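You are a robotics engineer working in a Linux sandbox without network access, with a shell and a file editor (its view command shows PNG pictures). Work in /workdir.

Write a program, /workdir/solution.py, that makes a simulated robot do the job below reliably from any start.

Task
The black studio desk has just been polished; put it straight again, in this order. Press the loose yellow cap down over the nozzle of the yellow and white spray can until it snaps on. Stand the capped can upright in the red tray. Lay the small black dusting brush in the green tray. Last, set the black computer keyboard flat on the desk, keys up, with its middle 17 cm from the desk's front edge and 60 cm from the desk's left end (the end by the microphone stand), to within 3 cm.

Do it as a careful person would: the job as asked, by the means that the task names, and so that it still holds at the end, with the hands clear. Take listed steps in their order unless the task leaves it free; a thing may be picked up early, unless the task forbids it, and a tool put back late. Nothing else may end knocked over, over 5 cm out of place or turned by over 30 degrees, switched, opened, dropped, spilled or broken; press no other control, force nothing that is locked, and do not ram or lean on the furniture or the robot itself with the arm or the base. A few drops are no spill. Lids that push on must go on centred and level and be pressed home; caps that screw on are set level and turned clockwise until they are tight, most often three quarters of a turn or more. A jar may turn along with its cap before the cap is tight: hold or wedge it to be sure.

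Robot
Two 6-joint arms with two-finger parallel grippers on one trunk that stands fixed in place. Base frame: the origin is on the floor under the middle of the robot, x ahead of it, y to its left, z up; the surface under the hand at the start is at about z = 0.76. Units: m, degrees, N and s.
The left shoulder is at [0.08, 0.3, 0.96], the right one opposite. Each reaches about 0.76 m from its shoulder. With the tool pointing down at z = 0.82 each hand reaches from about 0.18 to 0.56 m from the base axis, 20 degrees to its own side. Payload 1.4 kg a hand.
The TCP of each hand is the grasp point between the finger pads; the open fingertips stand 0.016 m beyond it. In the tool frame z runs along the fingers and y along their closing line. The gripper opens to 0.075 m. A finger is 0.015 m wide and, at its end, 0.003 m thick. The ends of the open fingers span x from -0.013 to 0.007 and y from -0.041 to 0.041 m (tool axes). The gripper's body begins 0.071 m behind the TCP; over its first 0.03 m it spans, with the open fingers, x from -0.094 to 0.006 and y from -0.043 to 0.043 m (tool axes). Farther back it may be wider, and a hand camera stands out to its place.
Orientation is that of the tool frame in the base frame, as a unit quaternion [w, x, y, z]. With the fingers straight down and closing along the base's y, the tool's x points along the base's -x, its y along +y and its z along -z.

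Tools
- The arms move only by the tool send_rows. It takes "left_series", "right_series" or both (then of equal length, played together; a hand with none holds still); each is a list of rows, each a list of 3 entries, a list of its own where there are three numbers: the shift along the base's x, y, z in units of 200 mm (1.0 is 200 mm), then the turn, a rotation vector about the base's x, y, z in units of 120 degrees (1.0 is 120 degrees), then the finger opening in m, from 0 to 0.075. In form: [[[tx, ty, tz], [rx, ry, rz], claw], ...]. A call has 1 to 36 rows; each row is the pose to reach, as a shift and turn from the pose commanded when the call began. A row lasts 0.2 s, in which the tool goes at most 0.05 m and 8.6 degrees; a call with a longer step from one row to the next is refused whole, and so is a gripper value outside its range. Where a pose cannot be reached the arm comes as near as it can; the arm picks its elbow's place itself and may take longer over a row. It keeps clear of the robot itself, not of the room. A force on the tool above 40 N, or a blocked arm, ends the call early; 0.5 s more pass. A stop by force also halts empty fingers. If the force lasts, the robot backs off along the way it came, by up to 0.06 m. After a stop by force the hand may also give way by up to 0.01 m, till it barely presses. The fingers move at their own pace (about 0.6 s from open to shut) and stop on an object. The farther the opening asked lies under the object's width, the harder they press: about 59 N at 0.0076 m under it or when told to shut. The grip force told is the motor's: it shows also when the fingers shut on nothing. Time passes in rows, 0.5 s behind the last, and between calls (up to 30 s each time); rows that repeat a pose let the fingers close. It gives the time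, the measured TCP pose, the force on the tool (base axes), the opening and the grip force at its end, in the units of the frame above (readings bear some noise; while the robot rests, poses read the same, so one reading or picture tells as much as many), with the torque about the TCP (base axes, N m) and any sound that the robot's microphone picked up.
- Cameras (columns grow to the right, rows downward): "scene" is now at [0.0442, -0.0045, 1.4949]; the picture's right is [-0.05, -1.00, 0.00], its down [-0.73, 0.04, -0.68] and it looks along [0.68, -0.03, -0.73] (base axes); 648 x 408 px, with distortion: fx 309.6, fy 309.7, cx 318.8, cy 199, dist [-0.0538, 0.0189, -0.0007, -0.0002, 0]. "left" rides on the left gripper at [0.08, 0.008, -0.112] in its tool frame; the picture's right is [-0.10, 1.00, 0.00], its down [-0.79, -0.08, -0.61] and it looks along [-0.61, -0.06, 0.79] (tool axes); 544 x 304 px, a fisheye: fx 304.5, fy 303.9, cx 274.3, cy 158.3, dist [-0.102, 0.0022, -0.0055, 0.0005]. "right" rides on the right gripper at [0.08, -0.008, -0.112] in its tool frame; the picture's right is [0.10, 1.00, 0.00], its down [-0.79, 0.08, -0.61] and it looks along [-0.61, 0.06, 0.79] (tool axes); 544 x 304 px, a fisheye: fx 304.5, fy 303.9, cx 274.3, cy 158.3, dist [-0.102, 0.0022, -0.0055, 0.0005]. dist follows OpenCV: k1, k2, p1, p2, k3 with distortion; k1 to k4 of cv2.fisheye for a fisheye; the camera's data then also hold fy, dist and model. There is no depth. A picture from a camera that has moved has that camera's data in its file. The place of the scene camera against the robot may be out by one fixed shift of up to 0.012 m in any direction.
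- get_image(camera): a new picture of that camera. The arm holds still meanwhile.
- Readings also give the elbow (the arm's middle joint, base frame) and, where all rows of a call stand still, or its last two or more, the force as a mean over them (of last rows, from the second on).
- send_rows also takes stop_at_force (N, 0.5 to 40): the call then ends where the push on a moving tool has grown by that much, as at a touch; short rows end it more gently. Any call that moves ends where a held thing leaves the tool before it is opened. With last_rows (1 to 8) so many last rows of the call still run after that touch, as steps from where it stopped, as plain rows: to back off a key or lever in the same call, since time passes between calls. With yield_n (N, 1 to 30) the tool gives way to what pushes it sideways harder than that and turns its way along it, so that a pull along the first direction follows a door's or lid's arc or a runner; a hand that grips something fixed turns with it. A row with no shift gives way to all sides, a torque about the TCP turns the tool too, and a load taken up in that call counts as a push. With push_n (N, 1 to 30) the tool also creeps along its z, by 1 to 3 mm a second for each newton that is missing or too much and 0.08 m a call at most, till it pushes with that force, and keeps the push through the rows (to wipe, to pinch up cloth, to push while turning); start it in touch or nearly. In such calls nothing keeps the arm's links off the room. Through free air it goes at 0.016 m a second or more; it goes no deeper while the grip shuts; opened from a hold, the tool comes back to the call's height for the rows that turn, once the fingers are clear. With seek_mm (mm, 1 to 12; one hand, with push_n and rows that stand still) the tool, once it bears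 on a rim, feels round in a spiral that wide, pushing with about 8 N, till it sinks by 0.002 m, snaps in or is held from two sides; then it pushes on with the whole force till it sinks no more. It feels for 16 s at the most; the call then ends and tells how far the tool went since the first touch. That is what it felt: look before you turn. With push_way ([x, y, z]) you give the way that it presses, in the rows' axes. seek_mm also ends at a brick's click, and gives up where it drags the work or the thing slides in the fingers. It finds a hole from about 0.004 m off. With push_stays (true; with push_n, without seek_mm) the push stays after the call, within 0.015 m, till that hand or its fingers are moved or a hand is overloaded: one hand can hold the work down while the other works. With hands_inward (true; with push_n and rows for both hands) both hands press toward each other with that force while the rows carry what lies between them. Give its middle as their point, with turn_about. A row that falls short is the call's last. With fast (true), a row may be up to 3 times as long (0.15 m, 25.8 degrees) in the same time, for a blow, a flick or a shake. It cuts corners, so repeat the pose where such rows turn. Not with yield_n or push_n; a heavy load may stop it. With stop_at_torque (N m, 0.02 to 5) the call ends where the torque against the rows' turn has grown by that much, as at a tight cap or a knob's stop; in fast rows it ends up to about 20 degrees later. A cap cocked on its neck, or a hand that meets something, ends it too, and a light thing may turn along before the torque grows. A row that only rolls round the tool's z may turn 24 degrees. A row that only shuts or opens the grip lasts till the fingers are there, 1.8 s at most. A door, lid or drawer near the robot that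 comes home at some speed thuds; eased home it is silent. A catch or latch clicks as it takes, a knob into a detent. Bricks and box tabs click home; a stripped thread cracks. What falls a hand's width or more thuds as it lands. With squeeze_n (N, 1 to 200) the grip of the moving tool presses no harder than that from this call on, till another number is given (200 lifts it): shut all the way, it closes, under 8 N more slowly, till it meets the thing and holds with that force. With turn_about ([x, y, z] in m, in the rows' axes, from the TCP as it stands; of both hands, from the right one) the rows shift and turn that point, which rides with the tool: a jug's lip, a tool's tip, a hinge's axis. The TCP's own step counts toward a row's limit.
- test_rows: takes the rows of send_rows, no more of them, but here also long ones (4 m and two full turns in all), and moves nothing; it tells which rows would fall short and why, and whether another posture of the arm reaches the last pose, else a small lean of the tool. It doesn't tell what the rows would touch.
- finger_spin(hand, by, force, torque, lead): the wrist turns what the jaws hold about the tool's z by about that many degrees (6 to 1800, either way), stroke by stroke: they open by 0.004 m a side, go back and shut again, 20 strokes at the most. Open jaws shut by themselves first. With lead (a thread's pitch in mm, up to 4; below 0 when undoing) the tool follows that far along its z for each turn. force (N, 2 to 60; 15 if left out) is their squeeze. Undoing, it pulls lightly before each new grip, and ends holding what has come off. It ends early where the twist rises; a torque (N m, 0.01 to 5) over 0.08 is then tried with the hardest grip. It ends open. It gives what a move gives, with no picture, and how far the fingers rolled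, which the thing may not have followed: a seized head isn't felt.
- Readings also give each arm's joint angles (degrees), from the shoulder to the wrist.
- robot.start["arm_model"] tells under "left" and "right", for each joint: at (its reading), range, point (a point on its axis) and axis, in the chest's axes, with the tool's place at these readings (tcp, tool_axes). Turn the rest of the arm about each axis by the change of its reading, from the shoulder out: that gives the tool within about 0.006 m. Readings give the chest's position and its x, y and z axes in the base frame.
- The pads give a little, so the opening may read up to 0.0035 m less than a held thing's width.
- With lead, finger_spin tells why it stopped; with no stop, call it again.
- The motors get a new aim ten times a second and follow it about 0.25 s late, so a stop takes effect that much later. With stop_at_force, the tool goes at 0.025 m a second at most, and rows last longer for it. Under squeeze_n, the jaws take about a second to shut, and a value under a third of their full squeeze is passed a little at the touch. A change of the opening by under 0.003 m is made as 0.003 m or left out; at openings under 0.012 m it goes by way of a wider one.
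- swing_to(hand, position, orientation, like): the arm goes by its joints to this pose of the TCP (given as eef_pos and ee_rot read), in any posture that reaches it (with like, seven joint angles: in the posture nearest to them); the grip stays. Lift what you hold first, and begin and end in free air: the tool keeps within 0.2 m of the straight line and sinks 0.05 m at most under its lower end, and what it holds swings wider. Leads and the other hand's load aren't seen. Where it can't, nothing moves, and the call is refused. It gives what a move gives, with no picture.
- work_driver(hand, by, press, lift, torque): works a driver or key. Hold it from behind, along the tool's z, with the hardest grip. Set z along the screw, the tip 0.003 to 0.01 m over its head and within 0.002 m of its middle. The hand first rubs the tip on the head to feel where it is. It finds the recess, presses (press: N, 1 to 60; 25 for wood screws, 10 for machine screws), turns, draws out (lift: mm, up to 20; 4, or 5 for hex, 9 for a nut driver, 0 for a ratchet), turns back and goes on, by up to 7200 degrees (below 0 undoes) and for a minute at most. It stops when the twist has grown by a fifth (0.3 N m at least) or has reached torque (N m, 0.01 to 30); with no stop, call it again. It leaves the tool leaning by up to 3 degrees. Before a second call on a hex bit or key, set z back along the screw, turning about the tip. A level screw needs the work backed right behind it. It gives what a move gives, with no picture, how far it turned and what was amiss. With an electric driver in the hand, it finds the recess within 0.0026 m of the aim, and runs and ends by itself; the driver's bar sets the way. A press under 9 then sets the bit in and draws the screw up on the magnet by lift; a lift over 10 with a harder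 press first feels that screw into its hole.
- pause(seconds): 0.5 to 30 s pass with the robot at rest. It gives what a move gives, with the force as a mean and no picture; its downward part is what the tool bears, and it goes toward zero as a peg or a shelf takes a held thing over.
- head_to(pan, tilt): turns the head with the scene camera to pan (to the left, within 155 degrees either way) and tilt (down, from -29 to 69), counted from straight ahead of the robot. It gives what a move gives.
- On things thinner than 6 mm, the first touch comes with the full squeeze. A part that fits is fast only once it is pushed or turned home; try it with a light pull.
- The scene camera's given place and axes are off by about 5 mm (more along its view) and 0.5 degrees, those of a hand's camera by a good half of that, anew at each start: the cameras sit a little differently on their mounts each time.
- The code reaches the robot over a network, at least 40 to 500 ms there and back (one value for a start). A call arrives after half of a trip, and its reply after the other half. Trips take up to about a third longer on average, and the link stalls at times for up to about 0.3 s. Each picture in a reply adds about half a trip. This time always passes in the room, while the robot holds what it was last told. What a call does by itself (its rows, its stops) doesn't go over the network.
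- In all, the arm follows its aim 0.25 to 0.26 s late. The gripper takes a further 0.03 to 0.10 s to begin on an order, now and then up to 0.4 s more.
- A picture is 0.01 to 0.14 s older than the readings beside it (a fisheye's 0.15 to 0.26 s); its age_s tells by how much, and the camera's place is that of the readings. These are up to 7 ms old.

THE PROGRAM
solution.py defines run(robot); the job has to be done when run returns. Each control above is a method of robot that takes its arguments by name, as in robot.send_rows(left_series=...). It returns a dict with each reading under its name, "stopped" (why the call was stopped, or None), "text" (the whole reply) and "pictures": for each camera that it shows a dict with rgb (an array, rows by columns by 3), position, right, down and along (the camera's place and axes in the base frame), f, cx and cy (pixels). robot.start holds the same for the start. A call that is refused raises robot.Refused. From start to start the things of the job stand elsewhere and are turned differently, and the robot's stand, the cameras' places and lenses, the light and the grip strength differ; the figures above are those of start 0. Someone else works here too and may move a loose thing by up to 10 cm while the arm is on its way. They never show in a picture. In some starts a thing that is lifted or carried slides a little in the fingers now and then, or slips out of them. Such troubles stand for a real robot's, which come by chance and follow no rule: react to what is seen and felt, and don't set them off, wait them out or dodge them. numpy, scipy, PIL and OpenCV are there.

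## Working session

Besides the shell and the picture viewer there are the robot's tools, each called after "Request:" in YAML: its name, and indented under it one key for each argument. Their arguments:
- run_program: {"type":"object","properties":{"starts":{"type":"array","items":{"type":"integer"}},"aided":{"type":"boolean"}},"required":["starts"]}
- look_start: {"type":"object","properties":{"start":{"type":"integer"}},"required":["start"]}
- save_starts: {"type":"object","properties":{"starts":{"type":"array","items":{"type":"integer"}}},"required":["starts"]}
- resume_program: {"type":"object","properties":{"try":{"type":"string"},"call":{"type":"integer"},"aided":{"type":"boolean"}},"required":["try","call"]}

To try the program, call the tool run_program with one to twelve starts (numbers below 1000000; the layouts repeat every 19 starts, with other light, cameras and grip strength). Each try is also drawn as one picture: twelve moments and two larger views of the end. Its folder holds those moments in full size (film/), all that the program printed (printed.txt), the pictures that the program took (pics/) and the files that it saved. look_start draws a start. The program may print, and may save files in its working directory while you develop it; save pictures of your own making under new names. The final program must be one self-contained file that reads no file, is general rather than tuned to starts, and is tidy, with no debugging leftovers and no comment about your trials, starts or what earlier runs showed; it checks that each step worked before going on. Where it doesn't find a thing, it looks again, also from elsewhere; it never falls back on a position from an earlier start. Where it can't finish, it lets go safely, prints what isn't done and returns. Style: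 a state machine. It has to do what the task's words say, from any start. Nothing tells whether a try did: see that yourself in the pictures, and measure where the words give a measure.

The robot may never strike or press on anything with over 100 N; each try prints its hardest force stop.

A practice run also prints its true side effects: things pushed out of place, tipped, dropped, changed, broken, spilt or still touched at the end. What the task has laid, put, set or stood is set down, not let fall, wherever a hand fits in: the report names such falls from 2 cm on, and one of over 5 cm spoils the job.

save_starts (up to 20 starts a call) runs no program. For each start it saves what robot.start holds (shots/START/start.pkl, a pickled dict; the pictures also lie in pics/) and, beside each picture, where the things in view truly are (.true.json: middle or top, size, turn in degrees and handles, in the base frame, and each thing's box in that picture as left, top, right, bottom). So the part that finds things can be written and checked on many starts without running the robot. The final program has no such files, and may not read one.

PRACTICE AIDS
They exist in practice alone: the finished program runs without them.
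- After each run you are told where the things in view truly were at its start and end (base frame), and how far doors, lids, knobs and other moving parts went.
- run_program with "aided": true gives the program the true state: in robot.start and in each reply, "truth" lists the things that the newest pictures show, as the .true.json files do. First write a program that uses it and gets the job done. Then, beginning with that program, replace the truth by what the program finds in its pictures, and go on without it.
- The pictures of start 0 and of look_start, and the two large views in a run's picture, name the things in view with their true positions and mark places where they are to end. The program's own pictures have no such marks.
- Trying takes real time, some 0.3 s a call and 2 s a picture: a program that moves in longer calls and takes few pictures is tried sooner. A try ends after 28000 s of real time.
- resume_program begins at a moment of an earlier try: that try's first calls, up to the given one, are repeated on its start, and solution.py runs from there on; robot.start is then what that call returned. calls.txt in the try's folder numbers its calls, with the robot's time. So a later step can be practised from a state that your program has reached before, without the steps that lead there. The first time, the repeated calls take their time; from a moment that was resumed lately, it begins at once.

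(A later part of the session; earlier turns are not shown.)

```bash
cd /workdir/dev && cat p8_job.py
```

```text
# ---------------------------------------------------------------- the job

KEYBOARD_GOAL = np.array([0.17, -0.60, 0.0])  # in the desk's frame
KEYBOARD_WITHIN = (0.018, 0.025)  # at first, and when more pushes do not better it
TOWARD_TRAYS, TOWARD_CORNER = (-10, 55), (38, 52)  # the head's pan and tilt
SQUEEZE, PRESSING_SQUEEZE = 25, 45  # N
MOST_PRESS, MOST_PUSH = 38, 20  # N
MOST_STRAIN = 21  # degrees
PRESS_RADIUS = 0.45  # farther from its base than this, the arm gives way before it presses hard enough
BRUSH_GRIP, BRUSH_PLAY = 0.024, 0.02  # how high it is gripped, and how much wider than it the fingers open
TIP_HEIGHT = 0.005  # of the fingertips above the desk when they push
RUN_UP = 0.028  # from where they begin to the keyboard
CAN_WEIGHT = 2.0  # N, roughly
SHAPES = {"can": Can(), "capped can": CappedCan(), "cap": Cap(), "brush": UprightBrush(), "tufts": Tufts(),
          "keyboard": Keyboard(),
          "red tray": Tray(0.092, 0.072, "red"), "green tray": Tray(0.112, 0.072, "green"), "desk": Desk()}
TRAYS = ("red tray", "green tray")

Stroke = collections.namedtuple("Stroke", "start way length slope")


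class Hold:
    """What the right hand holds: its pose in the tool's frame, its width, and where it stood before."""

    def __init__(self, name, pose, width, taken_from):
        self.name, self.pose, self.width, self.taken_from = name, pose, width, taken_from
        self.setbacks = 0


class Job:
    """A state machine: each state is a method that does one step, checks it and names the next.
    A step that fails leads by way of `back_off` to `survey`, which sees what is left to do."""

    def __init__(self, robot):
        self.link = Link(robot)
        self.right, self.left = Arm(self.link, "right"), Arm(self.link, "left")
        self.head = Head(self.link, (self.right, self.left))
        self.room = Room()
        self.hold = None
        self.chosen, self.failed = [], []
        self.press_radius, self.tip_trim, self.keyboard_is_heavy = PRESS_RADIUS, 0.0, False
        self.visits = collections.Counter()
        self.undone = ["cap not pressed on", "can not in the red tray", "brush not in the green tray",
                       "keyboard not in its place"]

    def run(self):
        state = "clear_view"
        while state != "end":
            self.visits[state] += 1
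            if self.visits[state] > {"survey": 40, "back_off": 20, "shift_keyboard": 12}.get(state, 8):
                state = "give_up"
            self.chosen = []
            try:
                state = getattr(self, state)()
            except Trouble as trouble:
                print(f"{state}: {trouble}")
                self.failed += self.chosen
                state = "end" if state == "give_up" else "back_off"
        print("Not done: " + "; ".join(self.undone) if self.undone else "The desk is put straight.")

    # ------------------------------------------------------------ looking

    @property
    def held(self):
        return self.hold.name if self.hold else None

    def look(self):
        """Updates the room, the right hand's error and the pose of what it holds from new pictures."""
        arm, room = self.right, self.room
        scene, hand = views = self.head.view(TOWARD_TRAYS), arm.view()
        if self.hold:
            room[self.held].pose = hand.pose @ self.hold.pose
            if self.held == "cap":
                room["cap"].shape = Cap(Cap.propped if self.cap_is_propped() else Cap.pinched)
            if not self.cap_is_propped():
                room.follow_slide(self.held, hand)
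        if not arm.usual_error:
            room.line_up(hand)
        room.refine(views, room.small, self.held, loose=0.0015 if arm.usual_error else 0.02)
        if arm.usual_error or sum(room[name].in_sight(hand) * room[name].support(hand) for name in room.small) > 0.4:
            arm.learn(hand)
            self.head.learn(scene)
        if self.hold and room.shows(self.held, views):
            self.hold.pose = hand.pose.inv() @ room[self.held].pose
        elif self.hold:
            room[self.held].pose = hand.pose @ self.hold.pose
        return views

    def cap_is_propped(self):
        """Whether the held cap is over the can's collar, where the fingers no longer flatten it."""
        taken_from_can = self.hold.taken_from.p[2] > DESK_Z + 0.1
        return self.held == "cap" and self.right.width - self.hold.width > (-0.002 if taken_from_can else 0.002)

    def see(self, *names):
        """Makes sure that these things, and what is held, are in place, and that no other has gone."""
        if self.hold and not self.holds():
            raise Trouble(f"the {self.held} has slipped out")
        views = self.look()
        if self.hold and self.room[self.held].shape.is_round:
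            names += (self.held,)
        for name in self.room.small:
            if self.room.lacks(name, views) or (name in names and not self.room.shows(name, views)):
                raise Trouble(f"the {name} is not where it should be")

    def find_desk(self):
        """Finds the desk's corner and the keyboard, and measures them in one picture. The desk
        is sought again once the keyboard is known, which may jut out and pass for its edge."""
        room, corner = self.room, (on_desk(0.32, 0.85), (0.17, 0.22), 4.0)
        for direction in (TOWARD_CORNER, (48, 48), (28, 55)):
            views = [self.head.view(direction)]
            if (room.find("desk", SHAPES["desk"], views, *corner)
                    and room.find("keyboard", SHAPES["keyboard"], views, room["desk"].pose @ Pose([0.17, -0.55, 0]),
                                  (0.18, 0.3), 50.0)
                    and room.find("desk", SHAPES["desk"], views, *corner)):
                room.refine(views, ["desk", "keyboard"], loose=0.02)
                return

    def tie_corner_view(self):
        """Fits the view of the desk's corner to the small things, whose places the hand has seen."""
        view = self.head.view(TOWARD_CORNER)
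        self.room.line_up(view)
        self.room.refine([view], self.room.small, loose=0.0005)
        self.head.learn(view)

    def find_things(self, views):
        """Searches for the small things that are not yet known; returns whether all are."""
        room = self.room
        area = room["desk"].pose @ Pose([0.18, -1.03, 0]), (0.165, 0.32)
        if "can" not in room:
            room.find("can", SHAPES["capped can"], views, *area)
            if "can" not in room or self.cap_likeness(views) < 0.8:
                room.find("can", SHAPES["can"], views, *area)
        if "cap" not in room and not self.cap_is_on():
            room.find("cap", SHAPES["cap"], views, *area)
        for name in TRAYS:
            if name not in room:
                room.find_tray(name, SHAPES[name], views, *area)
        if not self.brush_is_plain():
            self.find_brush(views, area)
        if self.held != "can" and self.spare_in("red tray", "can") > -0.008:
            room["can"].pose.p[2] = DESK_Z + Tray.floor
        return (all(name in room for name in ("can", *TRAYS)) and ("cap" in room or self.cap_is_on())
                and self.brush_is_plain())

    def find_brush(self, views, area):
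        """Searches the green tray, and then the desk, where the best match of all looks counts."""
        room = self.room
        so_far = [room["brush"]] if "brush" in room else []
        tray = room["green tray"].pose.shifted(Tray.floor * UP) if "green tray" in room else None
        if tray and room.find("brush", SHAPES["brush"], views, tray, 0.024, 32.0):
            room["brush"].merit = 1.0
        else:
            room.keep("brush", *so_far, *(room.match("brush", SHAPES[kind], views, *area) for kind in ("brush", "tufts")))

    def brush_is_plain(self):
        """Whether its match is better than shadows and streaks on the desk can give."""
        return "brush" in self.room and self.room["brush"].merit > 0.87

    def cap_likeness(self, views):
        top = self.room["can"].pose.p + Can.seat * UP
        return max(search(view, SHAPES["cap"], view.free, top, 0.009, []).merit for view in views)

    def cap_is_on(self):
        return "can" in self.room and isinstance(self.room["can"].shape, CappedCan)

    def spare_in(self, tray, name):
        """How far a thing keeps inside a tray's walls; negative if it is not inside."""
        if tray not in self.room or name not in self.room:
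            return -1.0
        tray, thing = self.room[tray], self.room[name]
        solid = thing.shape.solid
        return tray.shape.spare(tray.pose.local(thing.pose.apply(solid[solid[:, 2] < 0.01])))

    def keyboard_off(self):
        """The way from the keyboard's middle to its place."""
        return (self.room["desk"].pose.apply(KEYBOARD_GOAL) - self.room["keyboard"].pose.p) * [1, 1, 0]

    # ------------------------------------------------------------ planning and moving

    def clearance(self, arm, pose, ignore=(), opening=None, over_desk=True):
        """How far the hand, and what it holds, keep from other things at this pose."""
        points = hand_skin(max(arm.claw, round(arm.width, 2)) if opening is None else opening)
        if self.hold and arm is self.right:
            points, ignore = np.vstack([points, self.hold.pose.apply(self.room[self.held].shape.skin)]), (self.held, *ignore)
        points = np.vstack([pose.apply(points), arm.wrist(pose).apply(WRIST_SKIN)])
        return min(self.room.clearance(points, ignore), points[:, 2].min() - DESK_Z + 0.01 if over_desk else 1.0)

    def route(self, arm, goal, high=False, margin=0.02):
        """A way from the hand's aim to the goal that keeps clear of everything, or None."""
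        start, level_only = arm.aim, self.held and arm is self.right
        ends = [(pose.p, self.clearance(arm, pose)) for pose in (start, goal)]
        higher = max(start.p[2], goal.p[2])
        ways = [] if high else [(0, 0)] + [(higher + rise, drawn_in) for rise in (0, 0.03, 0.07) for drawn_in in (0, 0.09)]
        for z, drawn_in in ways + [(1.01, 0), (1.03, 0.1), (1.05, 0.3), (0.97, 0), (0.93, 0), (0.89, 0)]:
            a, b = (arm.raised(pose, z, drawn_in) if z else pose for pose in (start, goal))
            across = line(a, b, 0.03) if level_only else arm.sweep(a, b)
            if across is None:
                continue
            path = [pose for leg, far in ((line(start, a, 0.03), a is not start), (across, True), (line(b, goal, 0.03), b is not goal))
                    if far for pose in leg]
            if all(self.clearance(arm, pose) > min(margin, *(c + 0.2 * np.linalg.norm(pose.p - p) for p, c in ends)) - 0.002
                   and arm.slack(pose) > 0 for pose in path):
                return path
        return None

    def go_to_best(self, arm, options, what, high=False):
        """Options are (cost, poses). Travels to the first pose of the cheapest one that can be
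        reached and followed, and returns that option. What has gone wrong before comes last."""
        def rank(option):
            return sum(np.linalg.norm(option[1][0].minus(pose) * [1, 1, 1, 0.1, 0.1, 0.1]) < 0.015
                       for pose in self.failed), option[0]

        for option in sorted(options, key=rank)[:20]:
            path = self.route(arm, option[1][0], high)
            if path and arm.can_follow(path + option[1][1:]):
                self.chosen = [option[1][0]]
                arm.follow(path)
                return option
        raise Trouble(f"no clear way to {what}")

    def step_clear(self, arm):
        """A short step to where the hand has most room."""
        least, options = min(self.clearance(arm, arm.aim), 0.01) - 0.003, []
        for way, rise in itertools.product(range(0, 360, 45), (0.2, 1.0)):
            path = line(arm.aim, arm.aim.shifted(0.04 * unit(level(way) + rise * UP)), 0.012)
            room = np.array([self.clearance(arm, pose) for pose in path])
            if room.min() > least and arm.slack(path[-1]) > 0:
                options.append((-(room / np.arange(1, len(path) + 1)).sum(), path))
        for _, path in sorted(options, key=lambda option: option[0]):
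            if arm.can_follow(path):
                arm.follow(path)
                return

    def park(self, arm):
        """Takes a hand over everything to its own side, out of the scene camera's way."""
        if arm is self.left:
            goals = [arm.polar(90, 0.26, 1.0)]
        elif self.hold:
            z = DESK_Z + 0.27 - self.room[self.held].shape.height
            goals = [self.carrying(arm.polar(bearing, radius, z).p, bearing)
                     for radius in (0.3, 0.36, 0.42) for bearing in (-30, -45, -60)]
        else:
            goals = [arm.polar(-30, 0.3, 1.0)]
        for _ in range(4):
            if min(np.linalg.norm(goal.p - arm.pose.p) for goal in goals) < 0.03:
                return
            try:
                self.go_to_best(arm, [(0, [goal]) for goal in goals if arm.slack(goal) > 2], "the side", high=True)
            except Trouble:
                self.step_clear(arm)
        raise Trouble("no clear way to the side")

    def carrying(self, p, yaw):
        """The tool's pose that puts the held thing, level, at this place."""
        return Pose(p, about_z(yaw)) @ self.hold.pose.inv()

    def close_on(self, name, width):
        """Shuts the right hand on a thing, which then lies midway between the fingers."""
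        arm = self.right
        arm.grip(0.0, 7, squeeze_n=SQUEEZE)
        if abs(arm.width - width) > 0.007:
            raise Trouble(f"the fingers did not shut on the {name}")
        thing, tool = self.room[name], arm.pose
        place = Pose(thing.pose.p, about_z(heading(np.cross(tool.R[:, 1], UP))))
        self.hold = Hold(name, tool.inv() @ place, arm.width, place)
        self.hold.pose.p[1] -= self.hold.pose.apply((thing.shape.height - 0.015) * UP)[1]

    def holds(self):
        return self.hold is not None and abs(self.right.width - self.hold.width) < 0.008

    def set_down(self, place):
        """Lowers the held thing till something bears it; returns how far above the place it stays."""
        arm, goal = self.right, self.carrying(place.p, place.yaw)
        drift = arm.drift
        for pose in line(arm.aim, goal.shifted(0.002 * UP), 0.005):
            arm.move(pose, free=pose.p[2] > goal.p[2] + 0.011 and arm.missed[2] > -0.003)
            if arm.missed[2] < -0.008:
                arm.aim, arm.drift = arm.pose, drift
                break
        else:
            arm.move(goal.shifted(-0.002 * UP), 0.004, force=-3 * UP, free=False)
        return arm.pose.p[2] - goal.p[2]

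    def release(self, opening=OPEN):
        """Opens the right hand and draws it off along its fingers."""
        arm = self.right
        if self.hold:
            rest = arm.pose @ self.hold.pose
            self.room[self.held].pose, self.hold = Pose(rest.p, about_z(rest.yaw)), None
        arm.move(arm.pose, force=(0, 0, 0), free=False)
        arm.grip(opening, 4)
< truncated lines 294-481 >
...ose.shifted(0.02 * UP), 0.006)
            self.see("can")
            arm.move(self.over_can(Can.height + 0.014, (arm.pose @ self.hold.pose).yaw), 0.01)
            return "bring_cap"
        self.see("can")
        place = Pose(room["can"].pose.p, about_z(room.things.pop("cap").pose.yaw))
        room.things["can"] = Thing(SHAPES["capped can"], place)
        self.hold = Hold("can", arm.pose.inv() @ place, arm.width, place)
        return "lift_can"

    def take_can(self):
        return "lift_can" if self.take("can", self.grasps_by_cap("can"), OPEN, 2 * Cap.radius) else "survey"

    def lift_can(self):
        """Lifts the can by its cap, which proves the cap fast."""
        arm, place = self.right, self.hold.taken_from
        arm.settle(self.carrying(place.p + 0.014 * UP, place.yaw), 0.004, 0.004, force=CAN_WEIGHT * UP)
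        self.see()
        if self.room["can"].pose.p[2] < DESK_Z + 0.005:
            self.link.heard_snap = False
            self.set_down(place.shifted(self.room["can"].pose.p - place.p))
            self.release()
            return "survey"
        arm.move(self.carrying(place.p + 0.045 * UP, place.yaw), 0.012)
        return "stand_can"

    def stand_can(self):
        bearing = self.right.bearing(self.room["red tray"].pose.p)
        return self.put_in("red tray", [bearing + off for off in (15, 25, 5, 35, -5, -15)], OPEN)

    def put_in(self, tray, yaws, opening):
        """Carries the held thing over a tray, centres it there by sight, and sets it down."""
        arm, room, name = self.right, self.room, self.held
        planned, options = room[tray].pose, []
        for cost, yaw in enumerate(yaws):
            poses = [self.carrying(planned.p + height * UP, yaw) for height in (0.045, Tray.floor)]
            if min(arm.slack(pose) for pose in poses) > 0 and min(self.clearance(arm, pose, (tray,)) for pose in poses) > 0.004:
                options.append((cost, poses, yaw - planned.yaw))
        *_, turned = self.go_to_best(arm, options, f"the {tray}")

        def place(height, along):
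            yaw = planned.yaw + wrap(room[tray].pose.yaw - planned.yaw, 180) + turned
            return Pose(room[tray].pose.p + height * UP + along * level(yaw), about_z(yaw))

        for along in (0.0, -0.005, 0.005):
            for _ in range(4):
                self.see(tray)
                goal = place(Tray.height + 0.007, along)
                if np.linalg.norm((room[name].pose.p - goal.p) * [1, 1, 0.3]) < 0.0025 and room[name].pose.tilt < 3:
                    break
                arm.settle(self.carrying(goal.p, goal.yaw), 0.002)
            if self.set_down(place(Tray.floor, along)) < 0.005:
                self.release(opening)
                return "survey"
            arm.move(arm.pose.shifted(0.022 * UP), 0.008, force=(0, 0, 0))
        self.hold.setbacks += 2
        raise Trouble(f"the {name} does not go down into the {tray} as it is held")

    def brush_grasps(self, opening):
        arm, brush, tray = self.right, self.room["brush"].pose, self.room["green tray"].pose
        options = []
        for pitch in (0, 10, 20, 30, 40):
            if arm.slack(Pose(tray.p + 0.08 * UP, tool_axes(wrap(tray.yaw, 180), pitch))) < 3:
                continue
            for yaw, roll, along in itertools.product((brush.yaw, brush.yaw + 180), (0, -12, 12, -20, 20), (0, -0.015, -0.03)):
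                grasp = Pose(brush.p + BRUSH_GRIP * UP + along * level(yaw),
                             turn(np.radians(roll) * level(yaw)) @ tool_axes(yaw, pitch))
                poses = [grasp @ Pose(back) for back in ([0.025, 0, -0.055], [0, 0, -0.03], [0, 0, 0])] + [grasp.shifted(0.05 * UP)]
                room = min(self.clearance(arm, pose, ("brush",), opening) for pose in poses)
                if room > 0.004 and min(arm.slack(pose) for pose in poses[::2]) > 4:
                    options.append((0.4 * abs(pitch - 28) + abs(roll) - 400 * along + 1500 * max(0.022 - room, 0)
                                    + 0.05 * abs(wrap(yaw - arm.bearing(brush.p))), poses))
        return options

    def take_brush(self):
        room = self.room
        if isinstance(room["brush"].shape, Tufts):
            self.right.grip(OPEN, 1)
            self.go_to_best(self.right, [(cost, poses[:1]) for cost, poses in self.brush_grasps(0.03)], "the brush")
            room.tell_how_brush_lies(self.look()[-1])
        brush = room["brush"]
        opening = brush.shape.width + BRUSH_PLAY
        if not self.take("brush", self.brush_grasps(opening), opening, brush.shape.width):
            return "survey"
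        if abs(wrap(self.hold.taken_from.yaw - brush.pose.yaw)) > 90:  # taken from its other end
            brush.shape = FALLEN_BRUSHES.get(-brush.shape.roll, brush.shape)
        self.lift(0.045)
        return "lay_brush"

    def lay_brush(self):
        return self.put_in("green tray", [wrap(self.room["green tray"].pose.yaw, 180)], self.hold.width + BRUSH_PLAY)

    def strokes(self, side, length):
        """Ways for the shut left fingertips to push the keyboard along `side` of its own frame."""
        arm, keyboard = self.left, self.room["keyboard"]
        way, across = keyboard.pose.R @ side, keyboard.pose.R @ np.cross(UP, side)
        half, breadth = abs(keyboard.shape.high @ side), abs(keyboard.shape.high @ np.cross(UP, side))
        askew = np.radians(wrap(keyboard.pose.yaw - self.room["desk"].pose.yaw, 180))
        points, options, aims = hand_skin(0.0), [], []
        for facing, back, lean in itertools.product(range(0, 360, 30), (25, 15, 6, -4, -14), range(-40, 41, 10)):
            axes = turn(np.radians(lean) * way) @ turn(-np.radians(back) * across) @ tool_axes(heading(way) + facing)
            ahead, height = points @ axes.T @ way, points @ axes[2]
            tip = height.min()
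            height = height - tip
            front = ahead[height < 0.004].max()
            overhang = np.degrees(np.arctan2(ahead - front, height)[(height > 0.004) & (height < 0.04)].max())
            if overhang < 22 and (points @ axes[2])[points[:, 2] < -0.06].min() - tip > 0.035:
                aims.append((max(overhang + 5, 0) + 0.1 * abs(lean) + 0.1 * abs(back), axes, front, tip, overhang))
        shares = (0.65, 0.8) if self.keyboard_is_heavy and breadth > half else (0, 0.15, 0.35, 0.65)
        for offset in np.unique(np.outer((-breadth, breadth), shares)):
            rate = -offset / (0.04 + half ** 2 + offset ** 2)
            run = length if abs(askew + rate * length) < 0.2 or not offset else max(np.sign(rate) * 0.2 - askew, 0, key=abs) / rate
            for cost, axes, front, tip, overhang in sorted(aims, key=lambda aim: aim[0]) if run > 0.3 * length else ():
                start = Pose(keyboard.pose.p - (half + front + RUN_UP) * way + offset * across + (TIP_HEIGHT - tip) * UP, axes)
                poses = [start.shifted(0.06 * UP), start, start.shifted((RUN_UP + run + 0.02) * way)]
                if all(arm.slack(pose) > 4 for pose in poses) and min(self.clearance(arm, p, ("keyboard",), 0.0) for p in poses) > 0.008:
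                    options.append((cost + 2 * abs(np.degrees(askew + rate * run)) + 20 * (1 - run / length), poses,
                                    Stroke(start, way, run, 0.12 if overhang > 3 else 0.08)))
                    if sum(abs((option[2].start.p - start.p) @ across) < 0.004 for option in options) >= 3:
                        break
        return options

    def next_strokes(self):
        """Strokes along the keyboard's length while that is needed and possible, else across it."""
        off = self.keyboard_off() @ self.room["keyboard"].pose.R
        for axis in (1, 0):
            options = self.strokes(np.sign(off[axis]) * np.eye(3)[axis], abs(off[axis])) if abs(off[axis]) > 0.011 else []
            if options:
                return options
        return []

    def reach_keyboard(self):
        """Brings the left fingertips over the start of a stroke; returns the stroke, or None if
        the keyboard is no longer where it was."""
        arm, room = self.left, self.room
        planned = room["keyboard"].pose
        *_, stroke = self.go_to_best(arm, self.next_strokes(), "the keyboard")
        arm.settle(stroke.start.shifted(0.045 * UP), 0.004)
        view = self.head.view(TOWARD_CORNER)
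        there = search(view, SHAPES["keyboard"], view.free, planned.p, 0.008, [planned.yaw])
        if there.in_sight < 0.4 and there.likeness > 0.6:  # the arm hides it
            return stroke
        room.find("keyboard", SHAPES["keyboard"], [view], planned, 0.12, 40.0)
        room.refine([view], ["keyboard"], loose=0.02)
        moved = room["keyboard"].pose.apply(planned.local(stroke.start.p)) - stroke.start.p
        return stroke if np.linalg.norm(moved) < 0.01 else None

    def feel_desk(self, touching):
        """Lowers the left fingertips lightly onto the desk; returns how far above this pose they meet it."""
        arm = self.left
        arm.settle(touching.shifted(0.012 * UP), 0.003, 0.012)
        for depth in (-0.003, 0.001, 0.005, 0.009):
            arm.move(touching.shifted(-depth * UP), 0.004, force=-3 * UP, free=False)
            if arm.read("ft_force")[2] > 10:
                break
        above, arm.aim = arm.pose.p[2] - touching.p[2], arm.pose
        arm.move(touching.shifted(0.012 * UP), force=(0, 0, 0))
        return above if abs(above) < 0.008 else 0.0

    def shift_keyboard(self):
        """One straight push, along the keyboard's length or across it. Where it begins in front
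        of the desk, so that its height cannot be felt, the fingertips come in on a slant."""
        arm = self.left
        arm.grip(0.0, 3, squeeze_n=20)
        stroke = self.reach_keyboard()
        if stroke is None:
            return "survey"
        if self.room["desk"].pose.local(stroke.start.apply([0, 0, 0.016]))[0] > 0.012:
            above, slant = self.feel_desk(stroke.start.shifted(-TIP_HEIGHT * UP)), 0.0
        else:
            above, slant = self.tip_trim, 0.006
        start = stroke.start.shifted(above * UP)
        arm.settle(start.shifted(slant * UP), 0.0022, 0.012)
        self.push(stroke._replace(start=start), slant)
        return "survey"

    def push(self, stroke, slant):
        arm, (start, way, length, slope) = self.left, stroke
        pushing, drift = unit(way - slope * UP), arm.drift
        force, touched, gone, gained = 0.0, None, 0.0, 0.0
        try:
            for _ in range(80):
                left = 1.0 if touched is None else length - (gone - touched)
                if left < 0.005:
                    return
                stride = 0.007 if touched is None else 0.01 if gained > 0.003 else 0.004
                ahead = gone + min(stride, 0.003 + 0.6 * left)
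                lifted = slant * max(1 - ahead / RUN_UP, 0.0)
                arm.move(start.shifted(ahead * way + lifted * UP), 0.007, force=force * pushing, free=False)
                gained = (arm.pose.p - start.p) @ way - gone
                gone += gained
                self.check_push(force, touched is None and gone > RUN_UP + 0.023)
                force = max(force + 0.7 * arm.bear_on(pushing, sticks=True), force + 1.0 if gained < 0.001 else 0.0)
                if touched is None and force > 2.2:
                    touched = gone
        finally:
            arm.drift, arm.force, arm.aim = drift, np.zeros(3), start.shifted(gone * way)
            arm.move(start.shifted(max(gone - 0.018, 0.0) * way + 0.004 * UP), 0.008)
            arm.move(arm.aim.shifted(0.05 * UP))

    def check_push(self, force, missed):
        """Ends a push that goes wrong, and sets the next one up otherwise."""
        arm = self.left
        if missed or arm.missed[2] < -0.007 or arm.read("ft_force")[2] > 18:
            self.tip_trim = max(self.tip_trim - 0.002, -0.002)
            raise Trouble("the fingertips ride over the keyboard's edge")
        if force > MOST_PUSH or arm.strain > MOST_STRAIN or arm.missed[2] > 0.006:
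            self.tip_trim, self.keyboard_is_heavy = min(self.tip_trim + 0.002, 0.004), True
            raise Trouble("the keyboard does not give way")

    def back_off(self):
        """Brings the right hand clear of what it was at, with what it still holds."""
        arm = self.right
        if self.held == "cap" and self.link.heard_snap:
            self.release()
        if self.holds():
            self.hold.setbacks += 1
            arm.move(arm.raised(arm.pose, min(arm.pose.p[2] + 0.04, 1.02)), 0.012, force=np.maximum(arm.force, 0))
            return "survey" if self.hold.setbacks < 3 else "put_down" if self.hold.setbacks < 6 else "give_up"
        if self.hold or arm.claw < 0.04:
            self.room.things.pop(self.held, None)
            self.hold = None
            self.release()
        return "survey"

    def free_spots(self):
        """Places on the desk for the held thing, as options. A bare can goes where it is best capped."""
        arm, room, options = self.right, self.room, []
        here = (arm.pose @ self.hold.pose).p
        for spot in room["desk"].pose.apply(lattice(np.arange(0.06, 0.25, 0.02), np.arange(-1.16, -0.8, 0.02), 0)):
            poses = [self.carrying(spot + height * UP, arm.bearing(spot)) for height in (0.035, 0.0)]
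            clear = self.clearance(arm, poses[1], opening=OPEN, over_desk=False)
            if clear > 0.012 and arm.slack(poses[1] @ Pose([0, 0, -0.05])) > 0:
                cost = np.hypot(*(spot - here)[:2]) + 5 * max(0.035 - clear, 0)
                if self.held == "can" and "cap" in room:
                    cost += 10 * self.hindrance(spot, 0.03) + 1.5 * max(0.34 - np.hypot(*(spot - arm.base)[:2]), 0)
                options.append((cost, poses, Pose(spot, about_z(arm.bearing(spot)))))
        return options

    def put_down(self):
        """Sets the held thing down on a free spot of the desk, by feel if it may have slid unseen."""
        arm, by_feel = self.right, self.hold.setbacks >= 3
        *_, place = self.go_to_best(arm, self.free_spots(), "a free spot")
        if not by_feel:
            self.see()
        arm.settle(self.carrying(place.p + 0.03 * UP, place.yaw), 0.004, 0.008)
        if self.set_down(place) > (0.028 if by_feel else 0.008):
            raise Trouble(f"the {self.held} does not come down on the desk")
        self.release()
        return "survey"

    def finish(self):
        self.park(self.right)
        return "end"

    def give_up(self):
        """Lets go of what is held, on a free spot or else right below, and clears the hands away."""
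        if self.holds():
            with contextlib.suppress(Trouble):
                self.put_down()
        if self.holds():
            below = self.right.pose @ self.hold.pose
            self.set_down(on_desk(*below.p[:2], below.yaw))
            self.release()
        self.park(self.right)
        self.park(self.left)
        return "end"


def run(robot):
    Job(robot).run()
```

```bash
cd /workdir/dev && sed -n 290,485p p8_job.py
```

```text
            rest = arm.pose @ self.hold.pose
            self.room[self.held].pose, self.hold = Pose(rest.p, about_z(rest.yaw)), None
        arm.move(arm.pose, force=(0, 0, 0), free=False)
        arm.grip(opening, 4)
        ways = [arm.aim @ Pose([0, 0, -back]) for back in (0.06, 0.05, 0.04, 0.03)]
        away = next((pose for pose in ways if arm.slack(pose) > 0), arm.raised(arm.aim, arm.aim.p[2] + 0.05))
        arm.move(away, 0.015)

    # ------------------------------------------------------------ states

    def clear_view(self):
        for arm in (self.right, self.left):
            arm.move(arm.polar(0, 0.3, 0.96))
        return "survey"

    def survey(self):
        """With the arms aside, finds everything afresh and picks the first step that is left."""
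        room, arm = self.room, self.right
        self.park(self.right)
        self.park(self.left)
        room.forget()
        if self.hold:
            room.things[self.held] = Thing(room.earlier[self.held].shape, arm.pose @ self.hold.pose)
        self.find_desk()
        view = self.head.view(TOWARD_TRAYS)
        complete = self.find_things([view])
        room.refine([view], [name for name in room.small if name != self.held], loose=0.02)
        if self.hold:
            return {"cap": "bring_cap", "can": "stand_can" if self.cap_is_on() else "put_down", "brush": "lay_brush"}[self.held]
        if arm.usual_error and TOWARD_CORNER not in self.head.errors:
            self.tie_corner_view()
            self.find_desk()
        for bearing in (28, 5, 48):
            if complete and arm.usual_error:
                break
            arm.grip(OPEN, 1)
            self.go_to_best(arm, [(0, [arm.polar(bearing, 0.28, 1.02, 12)])], "a look at the desk")
            complete = self.find_things(self.look())
        self.link.heard_snap = self.link.heard_snap and (self.cap_is_on() or "can" not in room)
        within = KEYBOARD_WITHIN[self.visits["shift_keyboard"] > 4]
        steps = [("take_cap", "cap not pressed on", self.link.heard_snap),
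                 ("take_can", "can not in the red tray", self.spare_in("red tray", "can") > -0.008),
                 ("take_brush", "brush not in the green tray", self.spare_in("green tray", "brush") > -0.004),
                 ("shift_keyboard", "keyboard not in its place",
                  "keyboard" in room and np.linalg.norm(self.keyboard_off()) < within)]
        self.undone = [text for _, text, done in steps if not done]
        return next((state for state, _, done in steps if not done), "finish")

    def round_grasps(self, name, height, pitches, later=()):
        """Ways to take a round thing at this height, at pitches that also reach the later places."""
        arm, point, options = self.right, self.room[name].pose.p + height * UP, []
        for pitch in pitches:
            slack = min([arm.slack(Pose(p + 0.02 * level(arm.bearing(p)), tool_axes(arm.bearing(p), pitch)))
                         for p in later], default=20)
            for off in range(-70, 71, 10) if slack > 4 else ():
                grasp = Pose(point, tool_axes(arm.bearing(point) + off, pitch))
                poses = [grasp @ Pose([0, 0, -back]) for back in (0.065, 0.03, 0.0)] + [grasp.shifted(0.045 * UP)]
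                room = min(self.clearance(arm, pose, (name,), OPEN) for pose in poses)
                if room > 0.004 and min(arm.slack(pose) for pose in poses[::2]) > 4:
                    options.append((pitch + 0.15 * abs(off) + 2 * max(8 - slack, 0) + 1500 * max(0.025 - room, 0), poses))
        return options

    def grasps_by_cap(self, name):
        later = [self.room["red tray"].pose.p + 0.245 * UP, self.room["can"].pose.p + 0.245 * UP]
        return self.round_grasps(name, self.room[name].shape.height - 0.022, range(20, 51, 5), later)

    def approach(self, name, poses):
        """From the first of the poses, brings the open hand to the third, following the thing as
        the hand's camera shows it. Returns False if it is not about where it was planned for."""
        arm, planned = self.right, self.room[name].pose
        for pose in poses[1:3]:
            self.see(name)
            now = self.room[name].pose
            turned = 0.0 if self.room[name].shape.is_round else wrap(now.yaw - planned.yaw, 180)
            if np.linalg.norm(now.p - planned.p) > 0.015 or abs(turned) > 10:
                return False
            goal = Pose(now.p, about_z(turned)) @ pose.shifted(-planned.p)
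            aside = goal @ Pose([0, 0, goal.local(arm.aim.p)[2]])
            if np.linalg.norm(aside.p - arm.pose.p) > 0.004:
                arm.move(aside)
            arm.settle(goal, 0.0025, 0.012)
        self.see(name)
        return np.linalg.norm(self.room[name].pose.p - now.p) < 0.006

    def take(self, name, grasps, opening, width):
        """Grips a thing by the best of the grasps. Returns False if it has been moved meanwhile."""
        arm = self.right
        arm.grip(opening, 2)
        _, poses = self.go_to_best(arm, grasps, f"the {name}")
        try:
            arrived = self.approach(name, poses)
        except Trouble:
            arm.move(poses[0])
            raise
        if not arrived:
            arm.move(poses[0])
            return False
        self.close_on(name, width)
        return True

    def lift(self, height):
        self.right.move(self.right.aim.shifted(height * UP), 0.012)
        self.see()

    def hindrance(self, spot, margin=0.0):
        """By how far a can on this spot is too far out for pressing, or in the way to the cap."""
        arm, cap = self.right, self.room["cap"].pose.p
        aside = off_segment(spot, cap, cap - 0.2 * level(arm.bearing(cap)))
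        radius = np.hypot(*(spot - arm.base)[:2])
        return max(radius + margin - self.press_radius, 0) + max(0.11 + margin / 2 - aside, 0)

    def fetch_can(self):
        """Takes the bare can by its body, to stand it where the cap can be pressed on."""
        if not self.take("can", self.round_grasps("can", 0.142, (40, 45, 50, 55, 60)), OPEN, 2 * Can.radius):
            return "survey"
        self.lift(0.025)
        return "put_down"

    def take_cap(self):
        room, on_can = self.room, self.cap_is_on()
        if on_can:
            place = room["can"].pose
            room.things.update(can=Thing(SHAPES["can"], place), cap=Thing(SHAPES["cap"], place.shifted(Can.seat * UP)))
        elif self.hindrance(room["can"].pose.p) > 0 and self.visits["fetch_can"] < 4:
            return "fetch_can"
        if not self.take("cap", self.grasps_by_cap("cap"), OPEN, Cap.pinched):
            return "survey"
        if on_can:
            return "seat_cap"
        self.lift(0.04)
        return "bring_cap"

    def over_can(self, height, yaw):
        return self.carrying(self.room["can"].pose.p + height * UP, yaw)

    def bring_cap(self):
        """Brings the cap over the can and down over its nozzle."""
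        arm, room, hover = self.right, self.room, Can.height + 0.014
        planned, options = room["can"].pose.p, []
        if np.hypot(*(planned - arm.base)[:2]) > self.press_radius + 0.03 and self.visits["fetch_can"] < 4:
            return "put_down"
        for off in range(-30, 31, 10):
            yaw = arm.bearing(planned) + off
            poses = [self.over_can(height, yaw) for height in (hover, Can.seat)]
            poses.insert(0, poses[0].shifted(-0.06 * level(yaw)))
            if min(arm.slack(pose) for pose in poses) > 0 and min(self.clearance(arm, pose, ("can",)) for pose in poses) > 0.008:
                options.append((abs(off), poses, yaw))
        *_, yaw = self.go_to_best(arm, options, "the can")
        self.see("can")
        arm.settle(self.over_can(hover, yaw), 0.003)
        self.see("can")
        arm.settle(self.over_can(Can.seat + 0.016, yaw), 0.002, 0.008)
        return "seat_cap"

    def seat_cap(self):
        """Sets the cap, centred and level, on the can's shoulder."""
        arm, room = self.right, self.room
        yaw = (arm.pose @ self.hold.pose).yaw
        for _ in range(4):
            self.see("can")
            miss = room["cap"].pose.p - room["can"].pose.p - Can.seat * UP
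            if self.link.heard_snap or (np.hypot(*miss[:2]) < 0.003 and miss[2] < 0.005 and room["cap"].pose.tilt < 4):
                return "press_cap"
            if np.hypot(*miss[:2]) > 0.012:
                raise Trouble("the can is not under the cap")
            if miss[2] < 0.01:
                arm.move(arm.pose.shifted(0.012 * UP), 0.006, force=(0, 0, 0))
                self.see("can")
            arm.settle(self.over_can(Can.seat + 0.01, yaw), 0.0012)
            arm.move(self.over_can(Can.seat, yaw), 0.005, force=-2 * UP, free=False)
        raise Trouble("the cap does not sit squarely on the can")

    def press_cap(self):
        """Presses straight down, harder step by step, till the cap is heard to snap."""
        arm, room = self.right, self.room
        arm.grip(0.0, 3, squeeze_n=PRESSING_SQUEEZE)
        rest, drift = Pose(arm.pose.p, arm.aim.R), arm.drift
        with contextlib.suppress(Trouble):
            for force in range(4, MOST_PRESS + 1, 2):
                arm.move(rest, force=-force * UP, free=False)
                if self.link.heard_snap or np.hypot(*arm.missed[:2]) > 0.009 or arm.missed[2] > 0.014:
                    break
                arm.bear_on(-UP)
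            pressed, leaning = arm.force, arm.drift - drift
            for share in (0.6, 0.3, 0.0):
                arm.drift = drift + share * leaning
                arm.move(rest.shifted(-0.002 * UP), force=share * pressed, free=False)
        arm.drift = drift
        if not self.link.heard_snap:
            self.press_radius = max(self.press_radius - 0.04, 0.37)
            arm.grip(0.0, 3, squeeze_n=SQUEEZE)
            arm.move(arm.pose.shifted(0.02 * UP), 0.006)
            self.see("can")
            arm.move(self.over_can(Can.height + 0.014, (arm.pose @ self.hold.pose).yaw), 0.01)
            return "bring_cap"
        self.see("can")
```

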